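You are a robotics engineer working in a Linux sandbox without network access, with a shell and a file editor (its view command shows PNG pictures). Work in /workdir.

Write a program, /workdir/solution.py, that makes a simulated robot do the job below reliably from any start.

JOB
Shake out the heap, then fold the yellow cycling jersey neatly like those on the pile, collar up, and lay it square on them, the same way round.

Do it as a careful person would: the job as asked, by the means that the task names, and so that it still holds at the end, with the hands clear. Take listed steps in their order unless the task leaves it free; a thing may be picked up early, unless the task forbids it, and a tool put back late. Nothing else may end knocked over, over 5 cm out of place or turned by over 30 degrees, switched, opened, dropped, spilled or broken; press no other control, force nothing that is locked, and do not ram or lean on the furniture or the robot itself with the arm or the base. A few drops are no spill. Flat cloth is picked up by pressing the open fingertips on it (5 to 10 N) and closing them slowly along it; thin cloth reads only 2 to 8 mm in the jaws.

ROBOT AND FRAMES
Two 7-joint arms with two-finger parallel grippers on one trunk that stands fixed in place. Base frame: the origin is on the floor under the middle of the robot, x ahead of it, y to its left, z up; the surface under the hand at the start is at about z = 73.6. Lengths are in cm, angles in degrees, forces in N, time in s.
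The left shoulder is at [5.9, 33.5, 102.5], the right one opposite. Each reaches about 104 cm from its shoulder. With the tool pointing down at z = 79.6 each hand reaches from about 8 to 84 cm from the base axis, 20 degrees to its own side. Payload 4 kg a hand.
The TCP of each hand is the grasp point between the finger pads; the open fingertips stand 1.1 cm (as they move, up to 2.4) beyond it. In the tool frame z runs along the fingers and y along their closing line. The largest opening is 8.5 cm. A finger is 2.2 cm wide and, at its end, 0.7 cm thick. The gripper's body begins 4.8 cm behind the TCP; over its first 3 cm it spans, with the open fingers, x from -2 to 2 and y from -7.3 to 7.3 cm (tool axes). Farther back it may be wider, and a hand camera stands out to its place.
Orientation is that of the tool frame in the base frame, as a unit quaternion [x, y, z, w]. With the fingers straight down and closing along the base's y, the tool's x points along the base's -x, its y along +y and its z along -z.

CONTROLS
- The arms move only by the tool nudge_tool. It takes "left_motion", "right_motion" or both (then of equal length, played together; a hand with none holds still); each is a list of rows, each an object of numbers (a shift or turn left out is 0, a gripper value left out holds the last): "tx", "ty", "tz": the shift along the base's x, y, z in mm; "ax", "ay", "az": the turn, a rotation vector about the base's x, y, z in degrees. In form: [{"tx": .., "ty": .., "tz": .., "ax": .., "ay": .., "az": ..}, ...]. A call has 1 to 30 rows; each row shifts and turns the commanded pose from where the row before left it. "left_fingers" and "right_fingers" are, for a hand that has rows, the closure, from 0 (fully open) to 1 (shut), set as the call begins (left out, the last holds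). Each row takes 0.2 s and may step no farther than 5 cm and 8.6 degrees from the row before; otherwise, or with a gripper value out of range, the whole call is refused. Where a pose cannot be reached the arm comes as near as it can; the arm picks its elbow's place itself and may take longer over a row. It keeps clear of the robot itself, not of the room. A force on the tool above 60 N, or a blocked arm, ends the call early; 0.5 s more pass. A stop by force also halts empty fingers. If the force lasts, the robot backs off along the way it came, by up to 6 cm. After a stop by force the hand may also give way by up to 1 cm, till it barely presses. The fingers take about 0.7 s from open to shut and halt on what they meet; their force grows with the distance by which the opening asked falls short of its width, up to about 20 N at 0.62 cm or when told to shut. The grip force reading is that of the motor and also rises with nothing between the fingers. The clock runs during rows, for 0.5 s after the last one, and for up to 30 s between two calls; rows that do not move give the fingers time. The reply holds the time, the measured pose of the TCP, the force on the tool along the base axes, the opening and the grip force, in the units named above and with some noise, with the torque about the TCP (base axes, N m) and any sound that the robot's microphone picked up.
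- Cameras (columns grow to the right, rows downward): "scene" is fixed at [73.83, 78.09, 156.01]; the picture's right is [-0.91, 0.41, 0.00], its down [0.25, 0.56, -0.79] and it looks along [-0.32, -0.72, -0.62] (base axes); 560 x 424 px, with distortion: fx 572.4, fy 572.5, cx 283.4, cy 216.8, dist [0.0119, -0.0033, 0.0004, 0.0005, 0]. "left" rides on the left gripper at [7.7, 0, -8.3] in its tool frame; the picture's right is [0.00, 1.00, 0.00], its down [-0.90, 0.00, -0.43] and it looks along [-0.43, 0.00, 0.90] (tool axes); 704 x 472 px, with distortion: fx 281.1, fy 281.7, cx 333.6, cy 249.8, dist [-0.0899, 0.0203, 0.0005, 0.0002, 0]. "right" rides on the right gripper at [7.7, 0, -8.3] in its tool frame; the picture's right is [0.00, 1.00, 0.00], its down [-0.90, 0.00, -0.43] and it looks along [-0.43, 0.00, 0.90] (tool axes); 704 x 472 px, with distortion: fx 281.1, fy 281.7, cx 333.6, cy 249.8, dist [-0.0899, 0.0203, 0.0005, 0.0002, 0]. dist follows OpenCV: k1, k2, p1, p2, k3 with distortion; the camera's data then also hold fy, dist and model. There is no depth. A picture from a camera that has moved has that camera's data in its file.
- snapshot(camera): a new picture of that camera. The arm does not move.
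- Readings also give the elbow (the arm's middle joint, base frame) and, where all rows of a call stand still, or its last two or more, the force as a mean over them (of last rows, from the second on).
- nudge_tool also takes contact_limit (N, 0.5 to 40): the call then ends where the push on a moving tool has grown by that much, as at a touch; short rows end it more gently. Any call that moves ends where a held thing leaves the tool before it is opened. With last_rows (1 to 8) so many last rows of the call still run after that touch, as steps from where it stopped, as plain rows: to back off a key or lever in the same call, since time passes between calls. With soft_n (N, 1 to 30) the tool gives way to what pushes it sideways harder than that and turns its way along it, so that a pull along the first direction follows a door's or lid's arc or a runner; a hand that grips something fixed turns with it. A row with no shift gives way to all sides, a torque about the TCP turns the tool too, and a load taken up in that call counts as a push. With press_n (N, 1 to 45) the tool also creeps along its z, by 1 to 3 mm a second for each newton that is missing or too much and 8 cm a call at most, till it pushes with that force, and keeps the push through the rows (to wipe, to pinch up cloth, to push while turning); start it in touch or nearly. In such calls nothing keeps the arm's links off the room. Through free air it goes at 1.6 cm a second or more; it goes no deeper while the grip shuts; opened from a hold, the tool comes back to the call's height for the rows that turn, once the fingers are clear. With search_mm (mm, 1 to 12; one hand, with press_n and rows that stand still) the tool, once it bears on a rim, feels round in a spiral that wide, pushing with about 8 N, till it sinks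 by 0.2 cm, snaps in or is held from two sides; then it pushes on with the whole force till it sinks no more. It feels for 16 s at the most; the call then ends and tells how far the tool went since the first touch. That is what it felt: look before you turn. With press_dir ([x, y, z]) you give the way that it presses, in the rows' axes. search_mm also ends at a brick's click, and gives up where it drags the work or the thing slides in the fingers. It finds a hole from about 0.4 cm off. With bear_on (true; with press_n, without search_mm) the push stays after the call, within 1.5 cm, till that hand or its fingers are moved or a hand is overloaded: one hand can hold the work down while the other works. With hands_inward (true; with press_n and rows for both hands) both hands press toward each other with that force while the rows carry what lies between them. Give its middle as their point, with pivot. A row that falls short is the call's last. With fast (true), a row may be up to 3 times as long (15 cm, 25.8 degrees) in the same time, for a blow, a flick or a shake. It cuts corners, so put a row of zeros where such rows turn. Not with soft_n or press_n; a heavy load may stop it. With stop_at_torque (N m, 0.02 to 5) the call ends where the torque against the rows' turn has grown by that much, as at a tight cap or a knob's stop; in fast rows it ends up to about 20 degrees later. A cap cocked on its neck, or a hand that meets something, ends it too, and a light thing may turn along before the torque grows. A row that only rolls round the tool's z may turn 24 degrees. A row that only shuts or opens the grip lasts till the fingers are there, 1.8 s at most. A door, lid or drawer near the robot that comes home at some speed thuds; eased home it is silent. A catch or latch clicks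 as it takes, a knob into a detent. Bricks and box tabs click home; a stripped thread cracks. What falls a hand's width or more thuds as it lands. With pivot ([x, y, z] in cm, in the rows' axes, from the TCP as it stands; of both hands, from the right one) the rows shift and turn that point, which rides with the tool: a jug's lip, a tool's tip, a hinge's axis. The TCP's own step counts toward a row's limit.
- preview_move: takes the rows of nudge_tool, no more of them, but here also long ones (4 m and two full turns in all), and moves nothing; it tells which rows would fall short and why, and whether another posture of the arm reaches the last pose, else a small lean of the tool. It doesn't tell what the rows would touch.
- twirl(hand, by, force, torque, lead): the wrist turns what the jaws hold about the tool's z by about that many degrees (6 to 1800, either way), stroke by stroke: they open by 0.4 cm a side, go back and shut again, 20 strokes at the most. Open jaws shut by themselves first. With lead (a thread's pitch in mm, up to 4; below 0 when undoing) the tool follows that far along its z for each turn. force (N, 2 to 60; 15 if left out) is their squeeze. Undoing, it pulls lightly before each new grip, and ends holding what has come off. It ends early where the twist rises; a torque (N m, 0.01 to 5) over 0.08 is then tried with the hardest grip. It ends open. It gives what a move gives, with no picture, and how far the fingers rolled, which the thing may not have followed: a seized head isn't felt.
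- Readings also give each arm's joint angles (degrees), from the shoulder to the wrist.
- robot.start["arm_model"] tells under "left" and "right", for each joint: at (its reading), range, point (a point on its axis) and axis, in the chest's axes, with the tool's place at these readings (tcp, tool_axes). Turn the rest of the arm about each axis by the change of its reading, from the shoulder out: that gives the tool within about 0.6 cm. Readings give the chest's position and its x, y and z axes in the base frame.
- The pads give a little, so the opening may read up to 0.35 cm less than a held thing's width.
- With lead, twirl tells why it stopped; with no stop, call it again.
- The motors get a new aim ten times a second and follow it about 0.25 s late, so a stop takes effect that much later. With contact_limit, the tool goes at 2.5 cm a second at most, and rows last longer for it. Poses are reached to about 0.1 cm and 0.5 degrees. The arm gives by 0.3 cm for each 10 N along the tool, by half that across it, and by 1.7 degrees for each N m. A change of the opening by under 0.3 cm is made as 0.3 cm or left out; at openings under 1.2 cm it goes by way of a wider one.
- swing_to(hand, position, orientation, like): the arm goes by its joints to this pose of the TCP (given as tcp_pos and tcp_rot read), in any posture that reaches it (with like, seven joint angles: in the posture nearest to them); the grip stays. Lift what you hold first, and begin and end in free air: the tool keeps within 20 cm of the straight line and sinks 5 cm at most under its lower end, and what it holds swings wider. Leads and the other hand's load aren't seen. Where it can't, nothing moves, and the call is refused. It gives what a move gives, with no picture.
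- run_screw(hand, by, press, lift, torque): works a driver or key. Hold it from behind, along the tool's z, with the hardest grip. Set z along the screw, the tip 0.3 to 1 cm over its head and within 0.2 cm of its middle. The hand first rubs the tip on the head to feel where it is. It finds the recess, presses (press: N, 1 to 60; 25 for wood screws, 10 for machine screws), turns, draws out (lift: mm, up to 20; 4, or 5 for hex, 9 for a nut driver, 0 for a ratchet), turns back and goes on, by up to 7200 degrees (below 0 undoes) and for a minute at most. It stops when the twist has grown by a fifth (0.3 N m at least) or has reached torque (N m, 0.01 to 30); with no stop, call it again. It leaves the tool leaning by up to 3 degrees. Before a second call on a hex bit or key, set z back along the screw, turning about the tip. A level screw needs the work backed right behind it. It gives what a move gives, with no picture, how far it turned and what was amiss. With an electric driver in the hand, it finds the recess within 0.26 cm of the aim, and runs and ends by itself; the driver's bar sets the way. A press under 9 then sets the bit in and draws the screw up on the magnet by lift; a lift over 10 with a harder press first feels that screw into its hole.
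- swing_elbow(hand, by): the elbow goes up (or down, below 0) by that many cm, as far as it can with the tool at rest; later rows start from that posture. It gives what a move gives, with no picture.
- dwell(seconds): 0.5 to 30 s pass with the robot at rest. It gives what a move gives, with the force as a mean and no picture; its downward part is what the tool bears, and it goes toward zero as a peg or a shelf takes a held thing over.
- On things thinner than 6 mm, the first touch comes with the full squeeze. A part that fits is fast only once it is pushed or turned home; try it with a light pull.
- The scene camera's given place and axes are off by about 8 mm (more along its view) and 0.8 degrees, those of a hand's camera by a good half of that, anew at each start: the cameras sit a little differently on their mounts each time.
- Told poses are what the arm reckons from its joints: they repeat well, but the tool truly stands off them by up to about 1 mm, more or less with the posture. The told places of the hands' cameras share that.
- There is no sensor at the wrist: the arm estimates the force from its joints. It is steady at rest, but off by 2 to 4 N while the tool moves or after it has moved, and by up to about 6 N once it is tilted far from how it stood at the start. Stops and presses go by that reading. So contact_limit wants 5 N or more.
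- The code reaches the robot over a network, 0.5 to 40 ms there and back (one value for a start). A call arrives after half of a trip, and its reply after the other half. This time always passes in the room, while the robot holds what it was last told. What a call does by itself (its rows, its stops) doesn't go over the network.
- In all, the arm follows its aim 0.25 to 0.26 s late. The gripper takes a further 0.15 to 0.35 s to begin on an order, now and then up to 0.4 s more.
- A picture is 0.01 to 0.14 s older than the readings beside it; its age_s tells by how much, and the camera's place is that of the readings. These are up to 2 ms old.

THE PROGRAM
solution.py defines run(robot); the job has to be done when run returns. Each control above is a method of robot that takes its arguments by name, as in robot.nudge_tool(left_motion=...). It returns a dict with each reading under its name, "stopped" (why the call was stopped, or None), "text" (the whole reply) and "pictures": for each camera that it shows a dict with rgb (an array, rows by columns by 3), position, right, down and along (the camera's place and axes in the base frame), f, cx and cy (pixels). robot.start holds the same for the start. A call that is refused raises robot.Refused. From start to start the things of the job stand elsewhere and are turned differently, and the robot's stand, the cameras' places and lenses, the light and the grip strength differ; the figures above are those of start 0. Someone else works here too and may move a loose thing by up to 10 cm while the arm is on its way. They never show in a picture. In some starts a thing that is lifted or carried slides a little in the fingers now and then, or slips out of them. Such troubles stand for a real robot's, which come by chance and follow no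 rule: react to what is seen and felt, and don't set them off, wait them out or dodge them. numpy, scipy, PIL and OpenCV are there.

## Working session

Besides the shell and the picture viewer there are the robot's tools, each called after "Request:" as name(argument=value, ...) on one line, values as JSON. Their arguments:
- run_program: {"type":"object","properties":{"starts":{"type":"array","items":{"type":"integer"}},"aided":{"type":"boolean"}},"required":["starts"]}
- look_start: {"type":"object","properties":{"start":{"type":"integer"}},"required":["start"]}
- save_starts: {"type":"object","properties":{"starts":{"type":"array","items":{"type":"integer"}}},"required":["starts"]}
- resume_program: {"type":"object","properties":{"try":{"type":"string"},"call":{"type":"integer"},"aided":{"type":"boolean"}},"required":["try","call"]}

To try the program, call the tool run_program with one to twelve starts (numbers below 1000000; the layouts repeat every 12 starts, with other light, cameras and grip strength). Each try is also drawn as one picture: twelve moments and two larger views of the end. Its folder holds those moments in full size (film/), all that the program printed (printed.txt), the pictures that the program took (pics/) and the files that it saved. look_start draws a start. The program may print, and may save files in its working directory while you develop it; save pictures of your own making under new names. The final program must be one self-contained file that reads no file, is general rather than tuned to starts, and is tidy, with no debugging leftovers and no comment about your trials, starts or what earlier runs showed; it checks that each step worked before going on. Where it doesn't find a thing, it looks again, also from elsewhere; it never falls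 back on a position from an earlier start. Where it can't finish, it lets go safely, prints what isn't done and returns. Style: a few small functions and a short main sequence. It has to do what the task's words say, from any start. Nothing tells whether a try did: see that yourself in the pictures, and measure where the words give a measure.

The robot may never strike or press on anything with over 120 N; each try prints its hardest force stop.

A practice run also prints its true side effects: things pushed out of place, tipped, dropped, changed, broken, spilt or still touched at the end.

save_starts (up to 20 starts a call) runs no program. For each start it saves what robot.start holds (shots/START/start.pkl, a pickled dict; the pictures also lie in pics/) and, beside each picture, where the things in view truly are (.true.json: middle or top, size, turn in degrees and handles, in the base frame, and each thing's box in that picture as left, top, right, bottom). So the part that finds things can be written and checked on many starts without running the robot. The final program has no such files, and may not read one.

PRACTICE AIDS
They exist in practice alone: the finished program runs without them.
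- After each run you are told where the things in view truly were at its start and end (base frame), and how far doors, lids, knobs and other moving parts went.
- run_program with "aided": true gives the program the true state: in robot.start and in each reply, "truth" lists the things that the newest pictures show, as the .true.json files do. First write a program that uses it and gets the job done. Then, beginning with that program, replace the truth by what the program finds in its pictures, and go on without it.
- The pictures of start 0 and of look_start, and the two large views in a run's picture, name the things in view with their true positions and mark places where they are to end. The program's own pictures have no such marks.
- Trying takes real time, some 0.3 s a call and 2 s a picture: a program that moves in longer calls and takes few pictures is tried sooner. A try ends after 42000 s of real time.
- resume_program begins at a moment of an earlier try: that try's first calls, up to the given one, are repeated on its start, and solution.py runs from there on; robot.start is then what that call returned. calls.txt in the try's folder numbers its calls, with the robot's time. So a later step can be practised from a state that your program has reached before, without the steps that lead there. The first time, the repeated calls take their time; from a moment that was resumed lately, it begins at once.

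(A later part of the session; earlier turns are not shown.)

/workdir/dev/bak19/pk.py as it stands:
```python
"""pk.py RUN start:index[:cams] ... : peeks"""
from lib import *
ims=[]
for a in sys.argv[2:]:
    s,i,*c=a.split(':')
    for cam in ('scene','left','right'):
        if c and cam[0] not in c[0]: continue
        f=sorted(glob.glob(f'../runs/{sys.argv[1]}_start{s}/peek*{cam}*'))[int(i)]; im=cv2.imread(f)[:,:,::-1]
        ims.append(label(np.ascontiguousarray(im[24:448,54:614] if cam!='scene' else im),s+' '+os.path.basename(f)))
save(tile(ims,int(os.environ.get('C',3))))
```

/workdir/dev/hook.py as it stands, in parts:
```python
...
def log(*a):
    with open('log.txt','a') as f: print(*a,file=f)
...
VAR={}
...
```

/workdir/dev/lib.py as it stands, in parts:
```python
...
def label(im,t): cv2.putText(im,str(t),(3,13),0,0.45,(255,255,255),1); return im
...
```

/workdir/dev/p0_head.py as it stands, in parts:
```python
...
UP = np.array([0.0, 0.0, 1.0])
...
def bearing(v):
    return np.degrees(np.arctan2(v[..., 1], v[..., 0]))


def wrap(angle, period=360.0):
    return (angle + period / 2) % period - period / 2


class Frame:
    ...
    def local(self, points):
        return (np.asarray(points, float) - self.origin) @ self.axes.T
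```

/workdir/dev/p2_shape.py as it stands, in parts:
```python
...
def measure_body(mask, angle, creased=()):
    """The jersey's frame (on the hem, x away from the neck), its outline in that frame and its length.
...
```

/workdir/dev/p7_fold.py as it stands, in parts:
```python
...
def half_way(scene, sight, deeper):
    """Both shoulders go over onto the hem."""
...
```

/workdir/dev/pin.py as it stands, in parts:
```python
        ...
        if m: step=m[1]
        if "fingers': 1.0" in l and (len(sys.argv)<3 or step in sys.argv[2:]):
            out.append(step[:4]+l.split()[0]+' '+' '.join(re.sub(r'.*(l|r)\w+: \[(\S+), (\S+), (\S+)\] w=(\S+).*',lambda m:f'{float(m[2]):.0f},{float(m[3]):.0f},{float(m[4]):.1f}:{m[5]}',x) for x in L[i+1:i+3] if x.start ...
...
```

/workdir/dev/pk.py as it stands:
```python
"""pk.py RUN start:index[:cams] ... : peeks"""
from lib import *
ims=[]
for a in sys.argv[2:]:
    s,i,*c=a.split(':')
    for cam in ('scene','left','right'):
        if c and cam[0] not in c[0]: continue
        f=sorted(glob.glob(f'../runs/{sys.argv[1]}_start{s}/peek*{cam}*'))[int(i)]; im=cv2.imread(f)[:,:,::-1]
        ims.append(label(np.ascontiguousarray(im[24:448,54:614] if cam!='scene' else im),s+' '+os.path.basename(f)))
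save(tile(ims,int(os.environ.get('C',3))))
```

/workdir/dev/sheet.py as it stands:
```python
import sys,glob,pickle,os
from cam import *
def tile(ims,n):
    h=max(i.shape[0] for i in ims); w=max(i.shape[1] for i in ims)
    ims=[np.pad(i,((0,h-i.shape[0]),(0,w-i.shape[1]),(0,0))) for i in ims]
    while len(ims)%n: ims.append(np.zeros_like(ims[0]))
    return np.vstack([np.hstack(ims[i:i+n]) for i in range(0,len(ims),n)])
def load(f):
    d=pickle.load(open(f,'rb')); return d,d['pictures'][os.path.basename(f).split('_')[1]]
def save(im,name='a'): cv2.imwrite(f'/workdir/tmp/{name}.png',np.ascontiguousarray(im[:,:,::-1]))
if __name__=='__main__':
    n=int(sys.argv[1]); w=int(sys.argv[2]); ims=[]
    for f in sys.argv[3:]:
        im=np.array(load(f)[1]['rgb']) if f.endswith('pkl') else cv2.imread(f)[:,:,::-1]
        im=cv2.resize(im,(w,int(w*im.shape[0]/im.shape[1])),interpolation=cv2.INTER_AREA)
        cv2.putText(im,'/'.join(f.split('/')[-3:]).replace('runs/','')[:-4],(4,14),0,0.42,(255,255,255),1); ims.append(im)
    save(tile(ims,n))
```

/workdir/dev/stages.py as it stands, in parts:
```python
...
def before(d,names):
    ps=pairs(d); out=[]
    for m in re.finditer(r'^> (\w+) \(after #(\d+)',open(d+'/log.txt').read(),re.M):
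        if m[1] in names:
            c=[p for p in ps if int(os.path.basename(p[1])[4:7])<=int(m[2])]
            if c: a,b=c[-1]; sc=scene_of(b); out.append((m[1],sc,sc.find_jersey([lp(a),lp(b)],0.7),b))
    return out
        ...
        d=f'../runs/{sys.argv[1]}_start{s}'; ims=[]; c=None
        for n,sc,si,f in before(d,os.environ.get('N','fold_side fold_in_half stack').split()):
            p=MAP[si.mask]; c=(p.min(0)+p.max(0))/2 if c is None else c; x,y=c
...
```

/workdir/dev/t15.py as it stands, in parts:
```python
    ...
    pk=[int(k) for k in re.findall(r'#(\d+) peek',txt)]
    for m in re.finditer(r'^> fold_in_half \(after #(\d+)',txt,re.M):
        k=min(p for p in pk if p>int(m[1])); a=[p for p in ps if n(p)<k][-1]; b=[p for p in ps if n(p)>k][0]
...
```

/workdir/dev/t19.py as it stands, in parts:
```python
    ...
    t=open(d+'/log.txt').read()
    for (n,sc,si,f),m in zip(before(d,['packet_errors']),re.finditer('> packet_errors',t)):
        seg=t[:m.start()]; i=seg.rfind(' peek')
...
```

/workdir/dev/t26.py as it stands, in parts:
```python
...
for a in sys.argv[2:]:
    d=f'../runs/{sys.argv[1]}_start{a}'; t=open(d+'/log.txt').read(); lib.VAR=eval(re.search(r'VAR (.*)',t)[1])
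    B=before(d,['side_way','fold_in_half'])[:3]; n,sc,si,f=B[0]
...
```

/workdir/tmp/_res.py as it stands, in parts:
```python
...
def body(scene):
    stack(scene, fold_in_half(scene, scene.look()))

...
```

View /workdir/tmp/a.png

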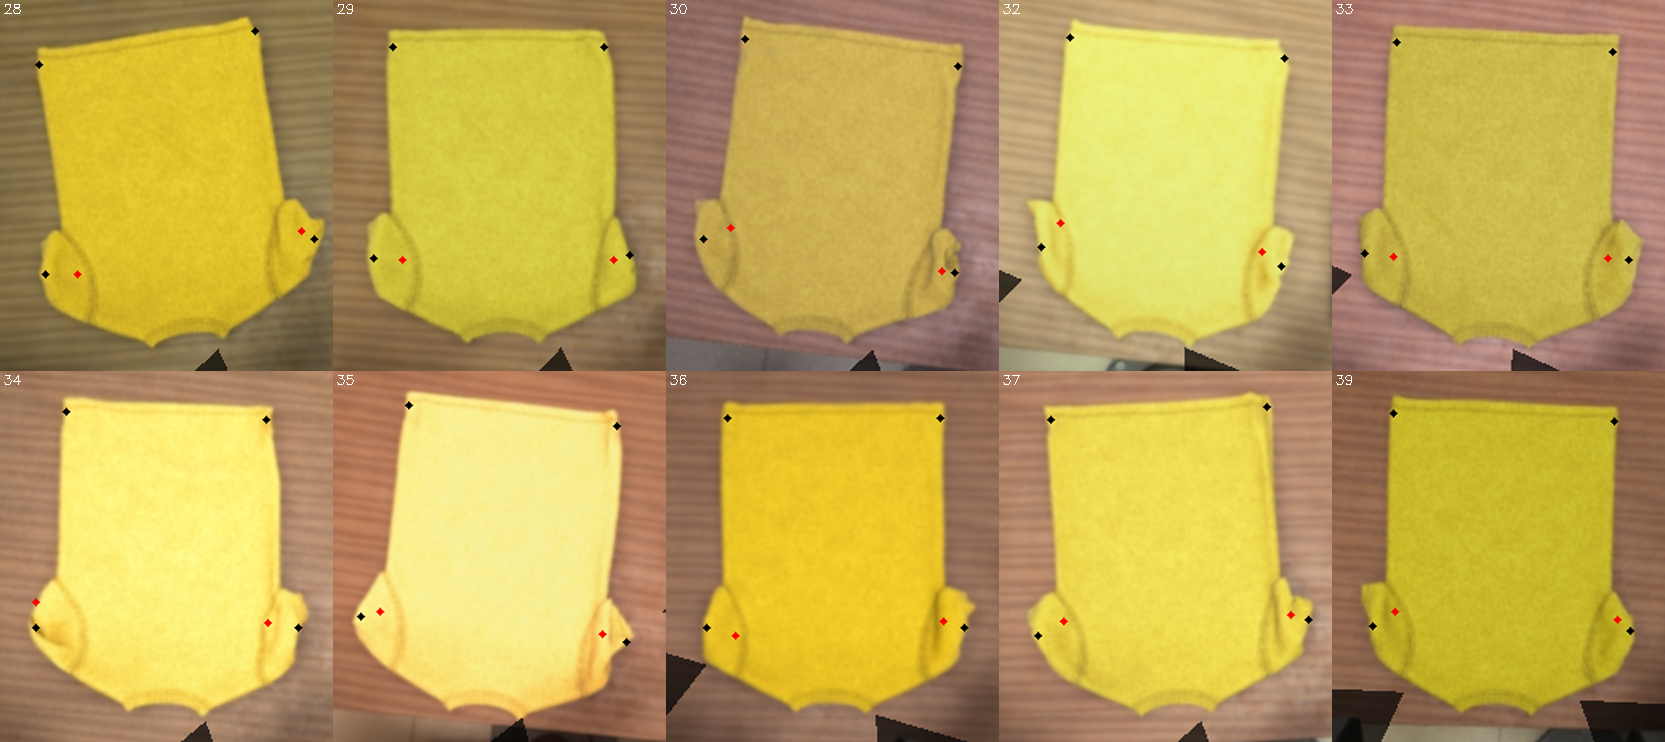

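```bash
cd /workdir/dev; cat > t27.py <<'EOF'
from lib import *
import lib,re
from stages import before
for a in sys.argv[2:]:
    d=f'../runs/{sys.argv[1]}_start{a}'; t=open(d+'/log.txt').read(); lib.VAR=eval(re.search(r'VAR (.*)',t)[1])
    n,sc,si,f=before(d,['fold_in_half'])[0]; body,ring,L=measure_body(si.mask,sc.edge.angle,(1,-1))
    seg=t[t.index('> fold_in_half'):t.index('> packet_errors')]
    w=half_way(sc,si,0)
    print(a,lib.VAR['half'],'w',re.findall(r'w=(\S+)',seg[seg.index("fingers': 1.0"):])[:6],*[f"{h[0]}: yaw {wrap(bearing(r.apply([1,0,0]))-body.angle):.0f} z={(r.apply(UP)[:2]@body.axes.T*57).round().astype(int)}" for st in (w.stations[0],w.stations[-1]) for h,(p,r) in st.items()])
    for m in list(re.finditer(r'#\d+ (peek|snap right) (\(.*\))',seg))[-4:]:
        c,nk,o,top=eval(m[2]); print('    ',m[1][:4],'hem',body.local(np.array(c)[:2,:2]).round(1).tolist(),'slv',body.local(np.array(c)[2:,:2]).round(1).tolist(),'neck',body.local(nk[:2]).round(1))
EOF
python3 t27.py 019 28 29 32 33 35 36 39; python3 pk.py 019 28:2:s 28:3:s 32:3:s
```

```text
28 (2.2, 0.5, 30) w ['0.21', '0.31', '0.21', '0.31', '0.21', '0.31'] l: yaw 65 z=[0 0] r: yaw 115 z=[0 0] l: yaw 115 z=[ 5 -7] r: yaw 72 z=[30 18]
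     snap hem [[-0.3, 4.6], [-0.8, -4.4]] slv [[-33.8, -1.4], [-37.5, 8.7]] neck [-46.9  -0.3]
     peek hem [[-0.7, 4.8], [-1.0, -4.4]] slv [[-19.2, -3.4], [-21.0, 12.3]] neck [-16.9  -0.5]
     peek hem [[-0.5, 4.9], [-0.8, -4.4]] slv [[-14.5, -3.7], [-18.4, 12.5]] neck [-6.1 -0.8]
     snap hem [[-0.4, 5.1], [-0.3, -3.4]] slv [[-14.3, -3.7], [-18.5, 12.4]] neck [-2.2 -0.1]
29 (1.4, 0.3, 30) w ['0.2', '0.36', '0.2', '0.36', '0.2', '0.36'] l: yaw 65 z=[0 0] r: yaw 115 z=[0 0] l: yaw 115 z=[12  0] r: yaw 71 z=[28 22]
     snap hem [[-0.6, 5.2], [-2.1, -7.2]] slv [[-36.7, -8.0], [-37.5, 8.3]] neck [-47.   0.]
     peek hem [[-1.1, 5.6], [-2.6, -7.6]] slv [[-21.9, -6.6], [-23.4, 7.5]] neck [-15.3  -0.3]
     peek hem [[0.3, 6.0], [-0.3, -7.2]] slv [[-14.2, -6.6], [-17.1, 6.2]] neck [-4.8 -0.5]
     snap hem [[0.5, 6.7], [1.7, -5.5]] slv [[-12.8, -7.2], [-16.9, 5.1]] neck [-1.7  0.2]
32 (1.4, 0.3, 30) w ['0.26', '0.48', '0.26', '0.48', '0.26', '0.48'] l: yaw 65 z=[0 0] r: yaw 115 z=[0 0] l: yaw 115 z=[ 7 -5] r: yaw 66 z=[11 13]
     snap hem [[0.4, 4.5], [-1.5, -4.7]] slv [[-33.3, -6.9], [-34.9, 10.3]] neck [-47.   -0.1]
     peek hem [[-0.2, 4.7], [-1.9, -4.5]] slv [[-20.7, -7.1], [-25.0, 11.7]] neck [-15.4  -0.4]
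     peek hem [[0.9, 4.9], [-0.4, -4.0]] slv [[-13.3, -7.2], [-19.1, 12.0]] neck [-4.5 -0.4]
     snap hem [[1.0, 5.1], [0.1, -3.5]] slv [[-12.6, -7.5], [-19.2, 11.5]] neck [-1.1 -0.2]
33 (1.8, 0.4, 30) w ['0.31', '0.31', '0.29', '0.31', '0.29', '0.31'] l: yaw 65 z=[0 0] r: yaw 115 z=[-4  9] l: yaw 115 z=[6 0] r: yaw 64 z=[ 4 23]
     snap hem [[0.8, 4.4], [-0.8, -2.7]] slv [[-34.7, -2.9], [-35.8, 6.7]] neck [-46.7   0.3]
     peek hem [[0.1, 4.4], [-1.4, -2.6]] slv [[-18.5, -2.6], [-20.6, 8.5]] neck [-16.1   0.1]
     peek hem [[0.5, 4.3], [-0.8, -2.8]] slv [[-13.0, -2.5], [-16.0, 8.5]] neck [-4.7  0.1]
     snap hem [[0.6, 4.1], [-0.8, -2.7]] slv [[-13.1, -2.4], [-16.1, 8.5]] neck [-2.1  0.3]
35 (1.4, 0.3, 30) w ['0.0', '0.37', '4.53', '4.53', '4.53', '4.53'] l: yaw 65 z=[0 0] r: yaw 115 z=[0 0] l: yaw 115 z=[ 1 -6] r: yaw 64 z=[-7 11]
     snap hem [[-0.8, 5.6], [-1.0, -5.5]] slv [[-34.9, -2.1], [-35.5, 5.3]] neck [-47.5   0. ]
     peek hem [[-1.2, 5.6], [-1.3, -5.7]] slv [[-22.0, -2.2], [-23.8, 2.7]] neck [-18.5  -0.3]
     peek hem [[-0.5, 5.5], [-0.6, -5.5]] slv [[-14.8, -2.4], [-16.2, 2.8]] neck [-6.8 -0.3]
     snap hem [[-0.5, 5.6], [-0.5, -5.4]] slv [[-14.8, -2.4], [-16.3, 2.7]] neck [-3.1  0.1]
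36 (1.8, 0.4, 30) w ['0.2', '0.4', '0.2', '0.36', '0.2', '0.36'] l: yaw 65 z=[-4 -9] r: yaw 115 z=[0 0] l: yaw 115 z=[  6 -12] r: yaw 67 z=[17 23]
     snap hem [[0.1, 3.1], [-1.9, -4.1]] slv [[-34.2, -4.0], [-37.5, 6.3]] neck [-47.   0.]
     peek hem [[-0.8, 3.3], [-2.6, -3.9]] slv [[-20.9, -6.3], [-23.5, 7.5]] neck [-18.   -1.2]
     peek hem [[-0.2, 3.4], [-1.6, -3.4]] slv [[-14.0, -6.4], [-16.9, 7.3]] neck [-5.2 -1.2]
     snap hem [[-0.1, 3.6], [-1.3, -2.5]] slv [[-13.7, -6.5], [-17.0, 7.3]] neck [-2.9 -0.7]
39 (1.8, 0.4, 30) w ['0.28', '0.59', '0.28', '0.32', '0.24', '0.32'] l: yaw 65 z=[-2 -5] r: yaw 115 z=[-6 13] l: yaw 114 z=[12 -6] r: yaw 76 z=[32 30]
     snap hem [[0.1, 2.3], [-2.2, -1.3]] slv [[-34.4, -4.4], [-36.2, 6.9]] neck [-47.2  -0.2]
     peek hem [[-0.3, 2.6], [-2.6, -1.3]] slv [[-20.2, -4.3], [-22.6, 8.4]] neck [-16.6  -0.2]
     peek hem [[0.3, 2.6], [-1.6, -1.2]] slv [[-13.6, -4.9], [-16.7, 8.7]] neck [-6.1 -0.5]
     snap hem [[0.3, 2.7], [-1.7, -1.1]] slv [[-13.9, -4.6], [-16.9, 8.7]] neck [-2.1 -0.1]
```

View /workdir/tmp/a.png

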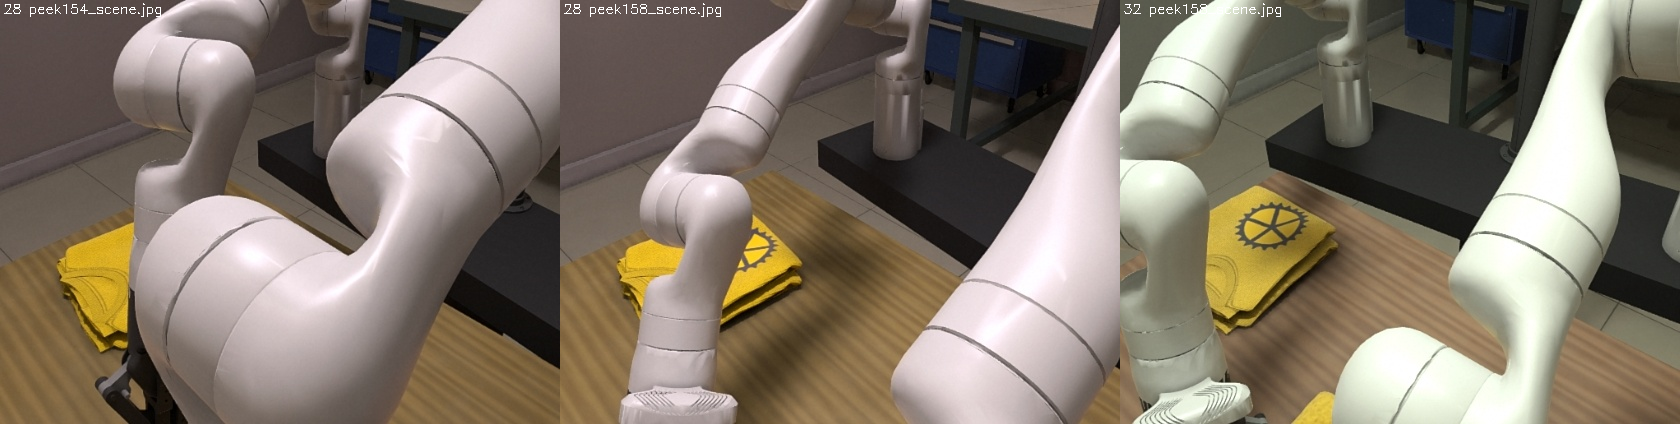

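```bash
cd /workdir/dev; cat > pk3.py <<'EOF'
"""pk3.py RUN index starts : left and right close-ups"""
from lib import *
ims=[]
for s in sys.argv[3:]:
  for i in sys.argv[2].split(','):
    for cam in ('left','right'):
        f=sorted(glob.glob(f'../runs/{sys.argv[1]}_start{s}/peek*{cam}*'))[int(i)]; im=cv2.imread(f)[:,:,::-1]
        ims.append(label(np.ascontiguousarray(im[130:400,140:530]),s+' '+os.path.basename(f)))
save(tile(ims,4))
EOF
python3 pk3.py 019 2,3 28 32 29 33
```

```text
(no output)
```

View /workdir/tmp/a.png

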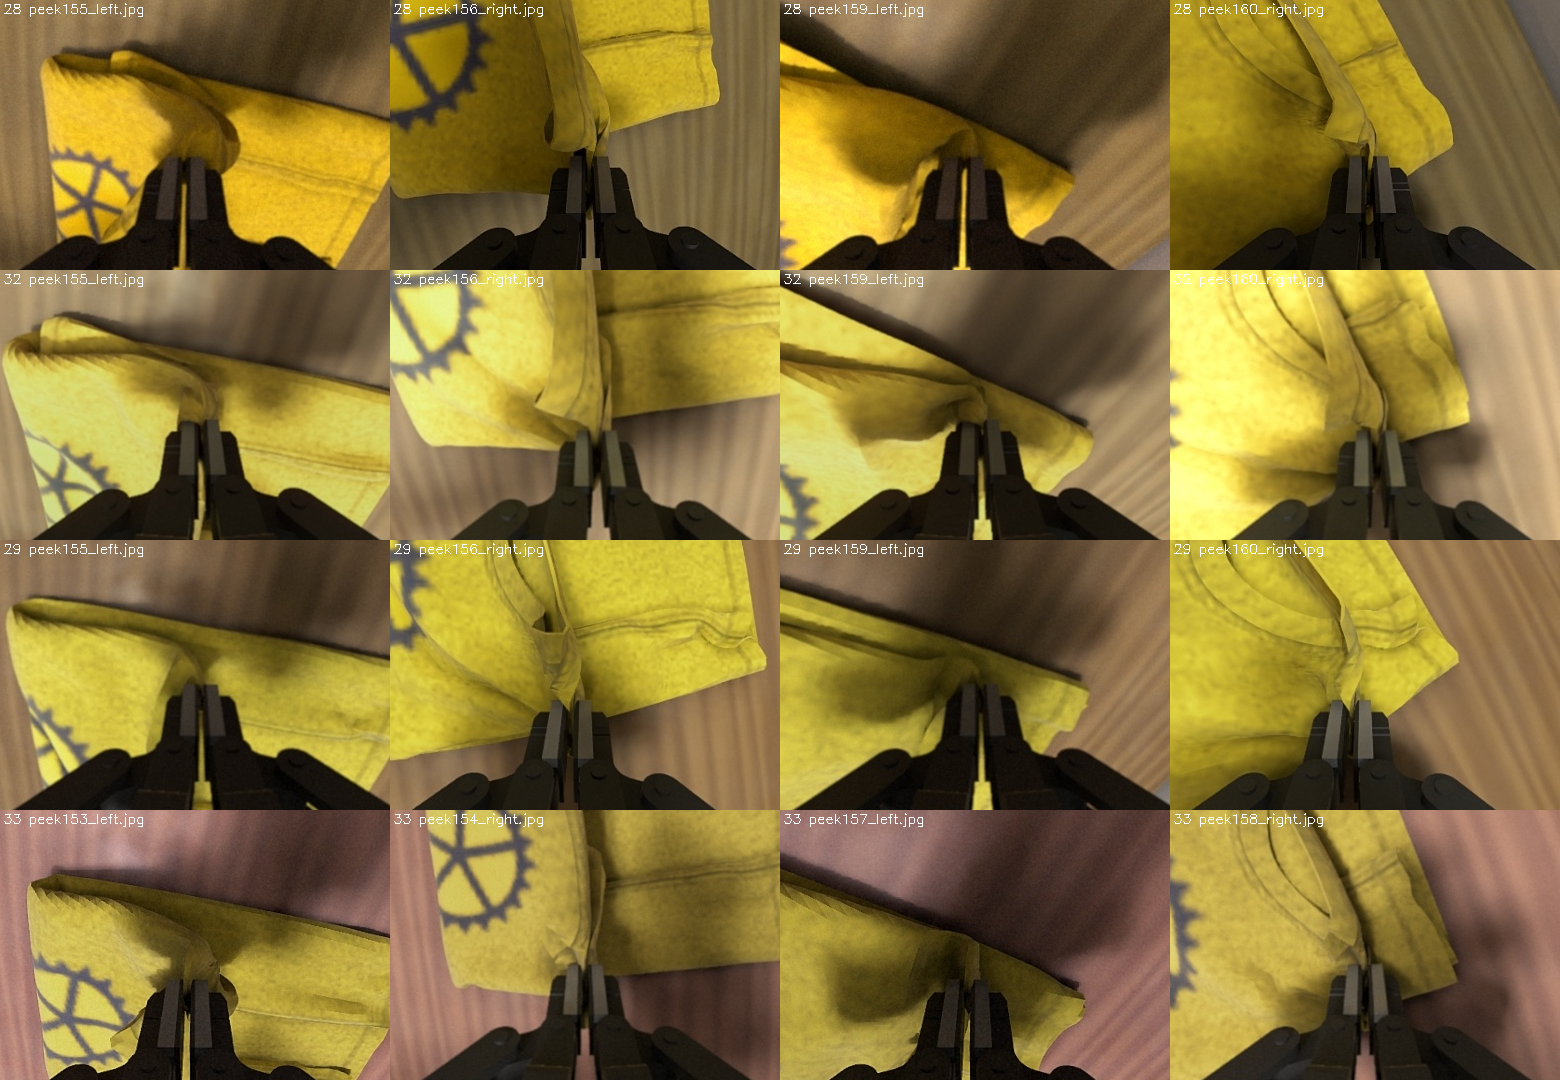

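```bash
cd /workdir/dev; ls ../runs/019_start33/film; for d in ../runs/019_start* ../runs/018_start*; do echo -n "$d: "; awk '/> lay_by_hem/{f=1} /> lies_flat/{f=0} f&&/nudge_tool/{printf "%s ", $3}' $d/log.txt | tr -d 't=]'; echo -n " film: "; ls $d/film | sed 's/.*_\([0-9.]*\)s.*/\1/' | tr '\n' ' '; echo; done | cut -c1-260 | head -5
```

```text
00_0s.png
01_28s.png
02_58s.png
03_88s.png
04_114s.png
05_148s.png
06_197s.png
07_252s.png
08_308s.png
09_357s.png
10_406s.png
11_442s.png
../runs/019_start28: 246.9 248.2 253.8 257.5 259.5 264.1 266.2 268.1 270.2  film: 0 41 71 115 169 241 301 375 460 535 546 582 
../runs/019_start29: 238.3 239.6 245.1 248.7 252.6 257.2 259.1 260.2 261.5  film: 0 28 69 99 130 172 245 293 361 406 513 545 
../runs/019_start30: 250.0 251.3 256.8 260.3 262.2 266.9 268.4 269.5 270.9  film: 0 39 68 110 162 208 293 332 412 500 540 573 
../runs/019_start31:  film: 0 16 38 53 67 89 105 132 152 170 207 220 
../runs/019_start32: 237.5 238.9 240.2 245.8 249.3 251.2 256.0 258.0 259.9 262.1  film: 0 29 55 92 119 154 195 246 306 364 410 449 
```

```bash
cd /workdir/dev; cat > t28.py <<'EOF'
from lib import *
import re
ims=[]
for d in sorted(glob.glob('../runs/01[4-9]_start*')):
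    t=open(d+'/log.txt').read()
    for m in re.finditer(r'> lay_by_hem',t):
        seg=t[m.end():m.end()+6000]; k=re.search(r"t=([\d.]+)\] nudge_tool [^\n]*'fast'",seg)
        if not k: continue
        for f in glob.glob(d+'/film/*'):
            s=int(re.search(r'_(\d+)s',f)[1]); dt=s-float(k[1])
            if -3<dt<5: ims.append((dt,label(np.ascontiguousarray(cv2.resize(cv2.imread(f)[:,:,::-1],(480,360))),f'{d[8:]} {dt:.1f}')))
ims=[i for _,i in sorted(ims,key=lambda x:x[0])]; print(len(ims)); save(tile(ims[:12],4))
EOF
python3 t28.py
```

```text
14
```

View /workdir/tmp/a.png

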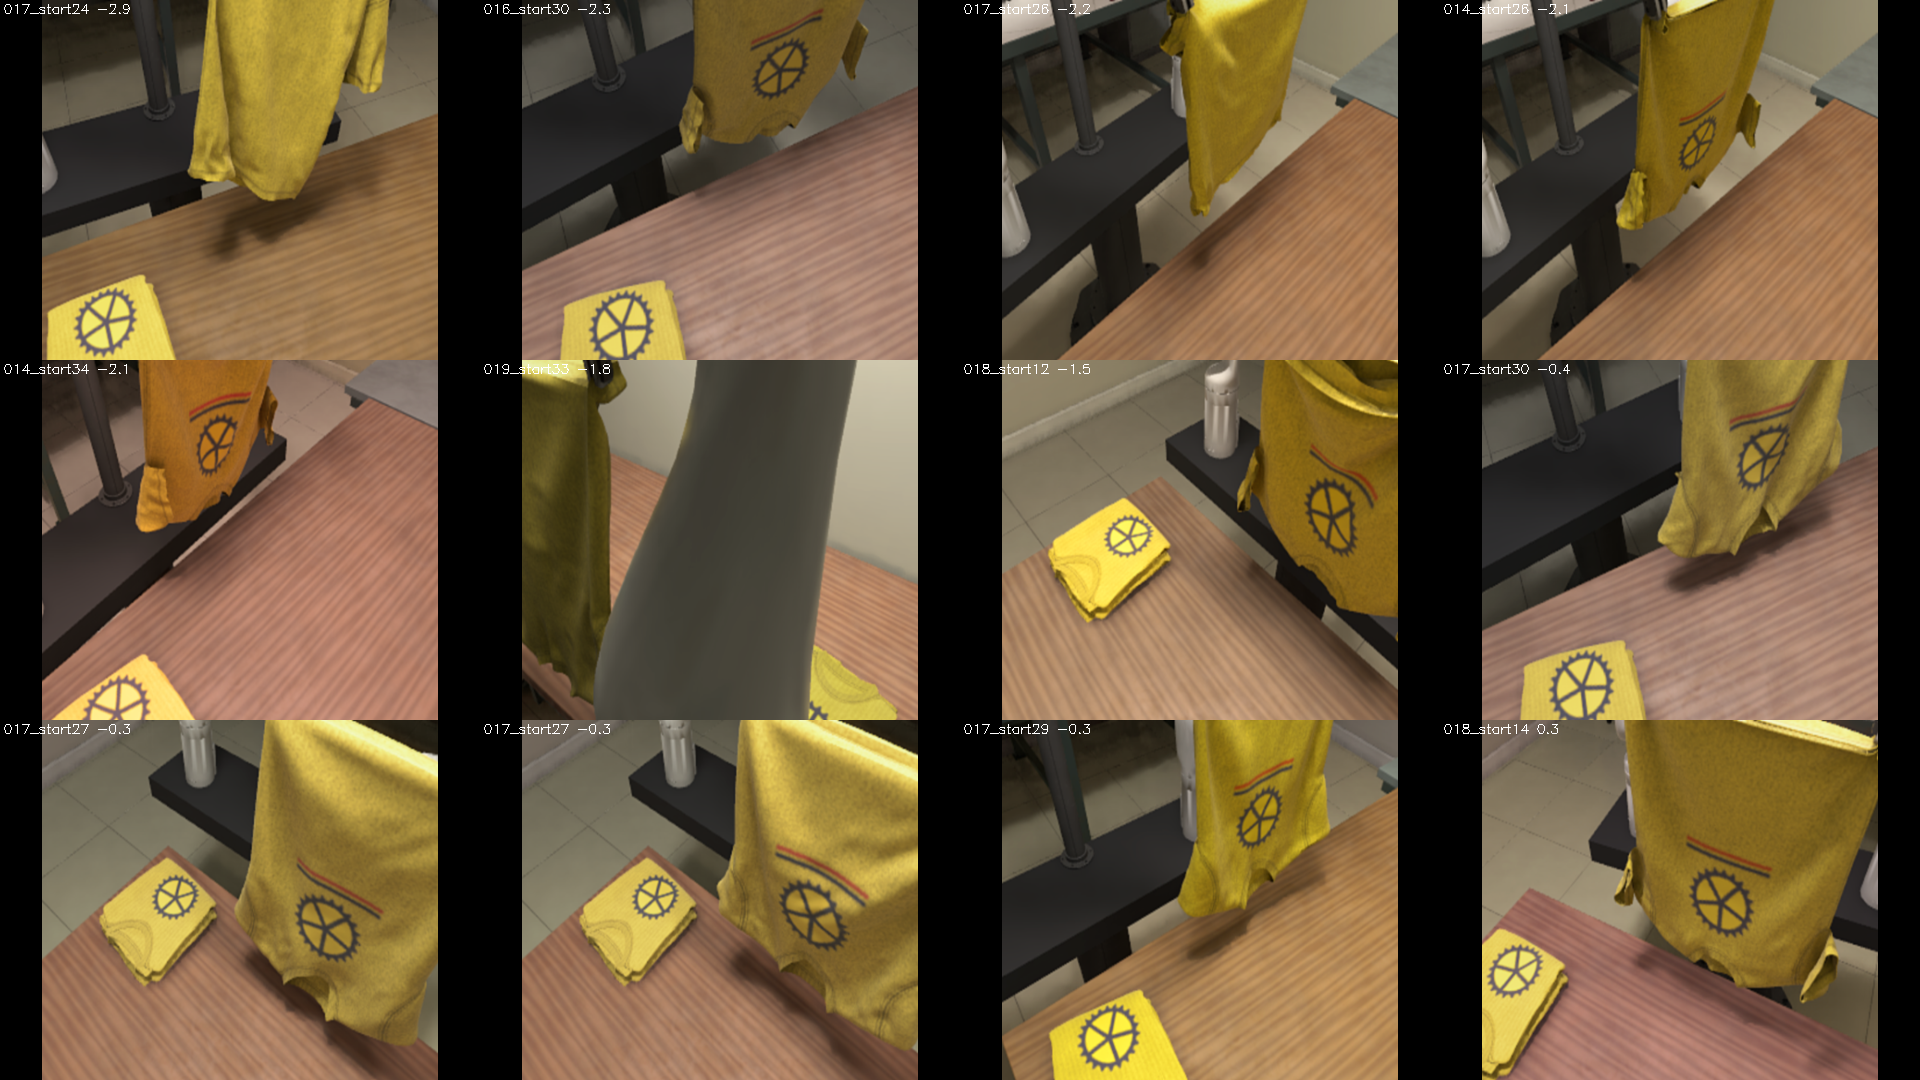

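```bash
cd /workdir/dev; awk '/open_out \(after #70/{f=1} f' ../runs/019_start31/log.txt | cut -c1-170 | head -42; python3 lks.py 019 31 38
```

```text
> open_out (after #70)
> plan (after #70)
   cost 42 {'left': [56.3, 17.5], 'right': [30.2, -16.7]}
  #71 [951s t=182.6] swing_to {'hand': 'left'}  
      left: [56.36, 17.55, 89.03] w=8.53 F=[-0.9, -1.1, 1.6] q=[17, 37, 1, 83, -1, 59, -58]
  #72 [953s t=184.9] swing_to {'hand': 'right'}  
      right: [30.15, -16.7, 89.04] w=8.53 F=[0.5, -0.6, 0.5] q=[36, 14, 3, 123, -2, 47, -9]
  #73 snap left ([[25.7, 30.2, 75.1], [42.4, 15.8, 78.2], [29.4, -16.1, 78.4], [59.2, 18.0, 75.7]], [49.8, -8.4, 75.1], 0.6, 78.9)
  #74 snap right ([[25.7, 30.2, 75.1], [42.4, 15.8, 78.2], [29.4, -16.1, 78.4], [59.2, 18.0, 75.7]], [49.8, -8.4, 75.1], 0.6, 78.9)
  #75 [966s t=187.3] nudge_tool {'left_motion': 6, 'right_motion': 6, 'left_fingers': 0.47058823529411764, 'right_fingers': 0.47058823529411764}  
      left: [56.29, 17.5, 77.65] w=4.52 F=[-2.0, -2.0, 1.4] q=[18, 47, 1, 89, -1, 44, -58] 
      right: [30.2, -16.7, 77.71] w=4.55 F=[-0.1, -0.3, -0.4] q=[34, 31, 2, 130, -4, 23, -7]
  #76 [985s t=188.6] nudge_tool {'left_motion': 4, 'right_motion': 4, 'press_n': 8.0}  
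      left: [56.32, 17.51, 77.27] w=4.55 F=[-2.7, -1.2, 6.4] q=[18, 48, 1, 89, -1, 44, -58] 
      right: [30.19, -16.64, 77.49] w=4.64 F=[0.1, -0.9, 5.8] q=[33, 32, 1, 130, -4, 23, -7]
  #77 [1100s t=194.1] nudge_tool {'left_motion': 1, 'right_motion': 1, 'press_n': 8.0, 'left_fingers': 1.0, 'right_fingers': 1.0}  
      left: [56.34, 17.5, 77.52] w=0.52 F=[-2.5, -0.9, 7.8] q=[18, 47, 2, 89, -1, 44, -58] 
      right: [30.23, -16.54, 77.83] w=0.67 F=[0.0, 1.3, 8.4] q=[34, 31, 1, 130, -4, 23, -7]
  #78 [1183s t=197.7] nudge_tool {'left_motion': 14, 'right_motion': 14}  
      left: [68.4, 26.8, 119.29] w=0.49 F=[0.2, -2.0, 1.1] q=[13, 28, 13, 47, -6, 81, -85] 
      right: [70.75, -16.63, 119.28] w=0.64 F=[-1.6, -0.7, 0.1] q=[15, 29, 0, 49, 2, 72, 47]
> pull_taut (after #78)
  #79 [1277s t=201.8] nudge_tool {'left_motion': 3, 'contact_limit': 4.5} STOP stopped in row 3 (left hand): the held thing left the tool; the commanded pose is now the m
      left: [67.89, 35.77, 119.4] w=0.0 F=[1.4, -1.1, 0.2] q=[3, 27, 13, 49, -9, 81, -75]
  #80 [1293s t=202.5] nudge_tool {'left_motion': 1, 'right_motion': 1}  
      left: [68.01, 33.84, 119.44] w=0.0 F=[0.1, -0.4, 2.1] q=[5, 27, 13, 49, -8, 81, -78] 
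      right: [70.75, -16.66, 119.25] w=0.64 F=[-0.5, -1.1, 0.6] q=[15, 29, 0, 49, 2, 71, 47]
!  pull_taut Setback('the cloth slipped out of the jaws')
!  open_out Setback('the cloth slipped out of the jaws')
!  spread Setback('the cloth slipped out of the jaws')
> put_down (after #80)
  #81 [1399s t=206.6] nudge_tool {'left_motion': 15, 'right_motion': 15}  
      left: [39.48, 50.38, 83.91] w=0.0 F=[0.0, -1.3, 2.0] q=[-55, 24, -19, 136, -66, 8, 21] 
      right: [42.24, -0.12, 83.82] w=0.64 F=[0.5, -2.3, -0.4] q=[68, 32, 17, 122, 68, 13, -58]
  #82 [1439s t=208.3] nudge_tool {'left_motion': 1, 'right_motion': 1, 'left_fingers': 0.0, 'right_fingers': 0.0}  
      left: [39.51, 50.33, 83.86] w=8.53 F=[-0.7, -0.9, 1.5] q=[-55, 24, -19, 136, -66, 7, 21] 
      right: [42.23, -0.13, 83.82] w=8.53 F=[0.5, -2.2, -0.6] q=[68, 32, 17, 122, 68, 12, -58]
  #83 [1450s t=209.8] nudge_tool {'left_motion': 3, 'right_motion': 3}  
      left: [37.86, 50.42, 96.59] w=8.53 F=[-0.3, 0.1, 1.0] q=[-28, 2, 14, 127, -28, 37, -20] 
      right: [40.22, -0.53, 96.19] w=8.53 F=[-0.1, -1.4, -0.1] q=[56, 15, -2, 115, 42, 35, -27]
  #84 [1450s t=210.6] nudge_tool {'left_motion': 1, 'right_motion': 1, 'left_fingers': 0.0, 'right_fingers': 0.0}  
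      left: [37.89, 50.43, 96.57] w=8.53 F=[-0.3, 0.2, 1.0] q=[-28, 2, 14, 127, -28, 37, -20] 
```

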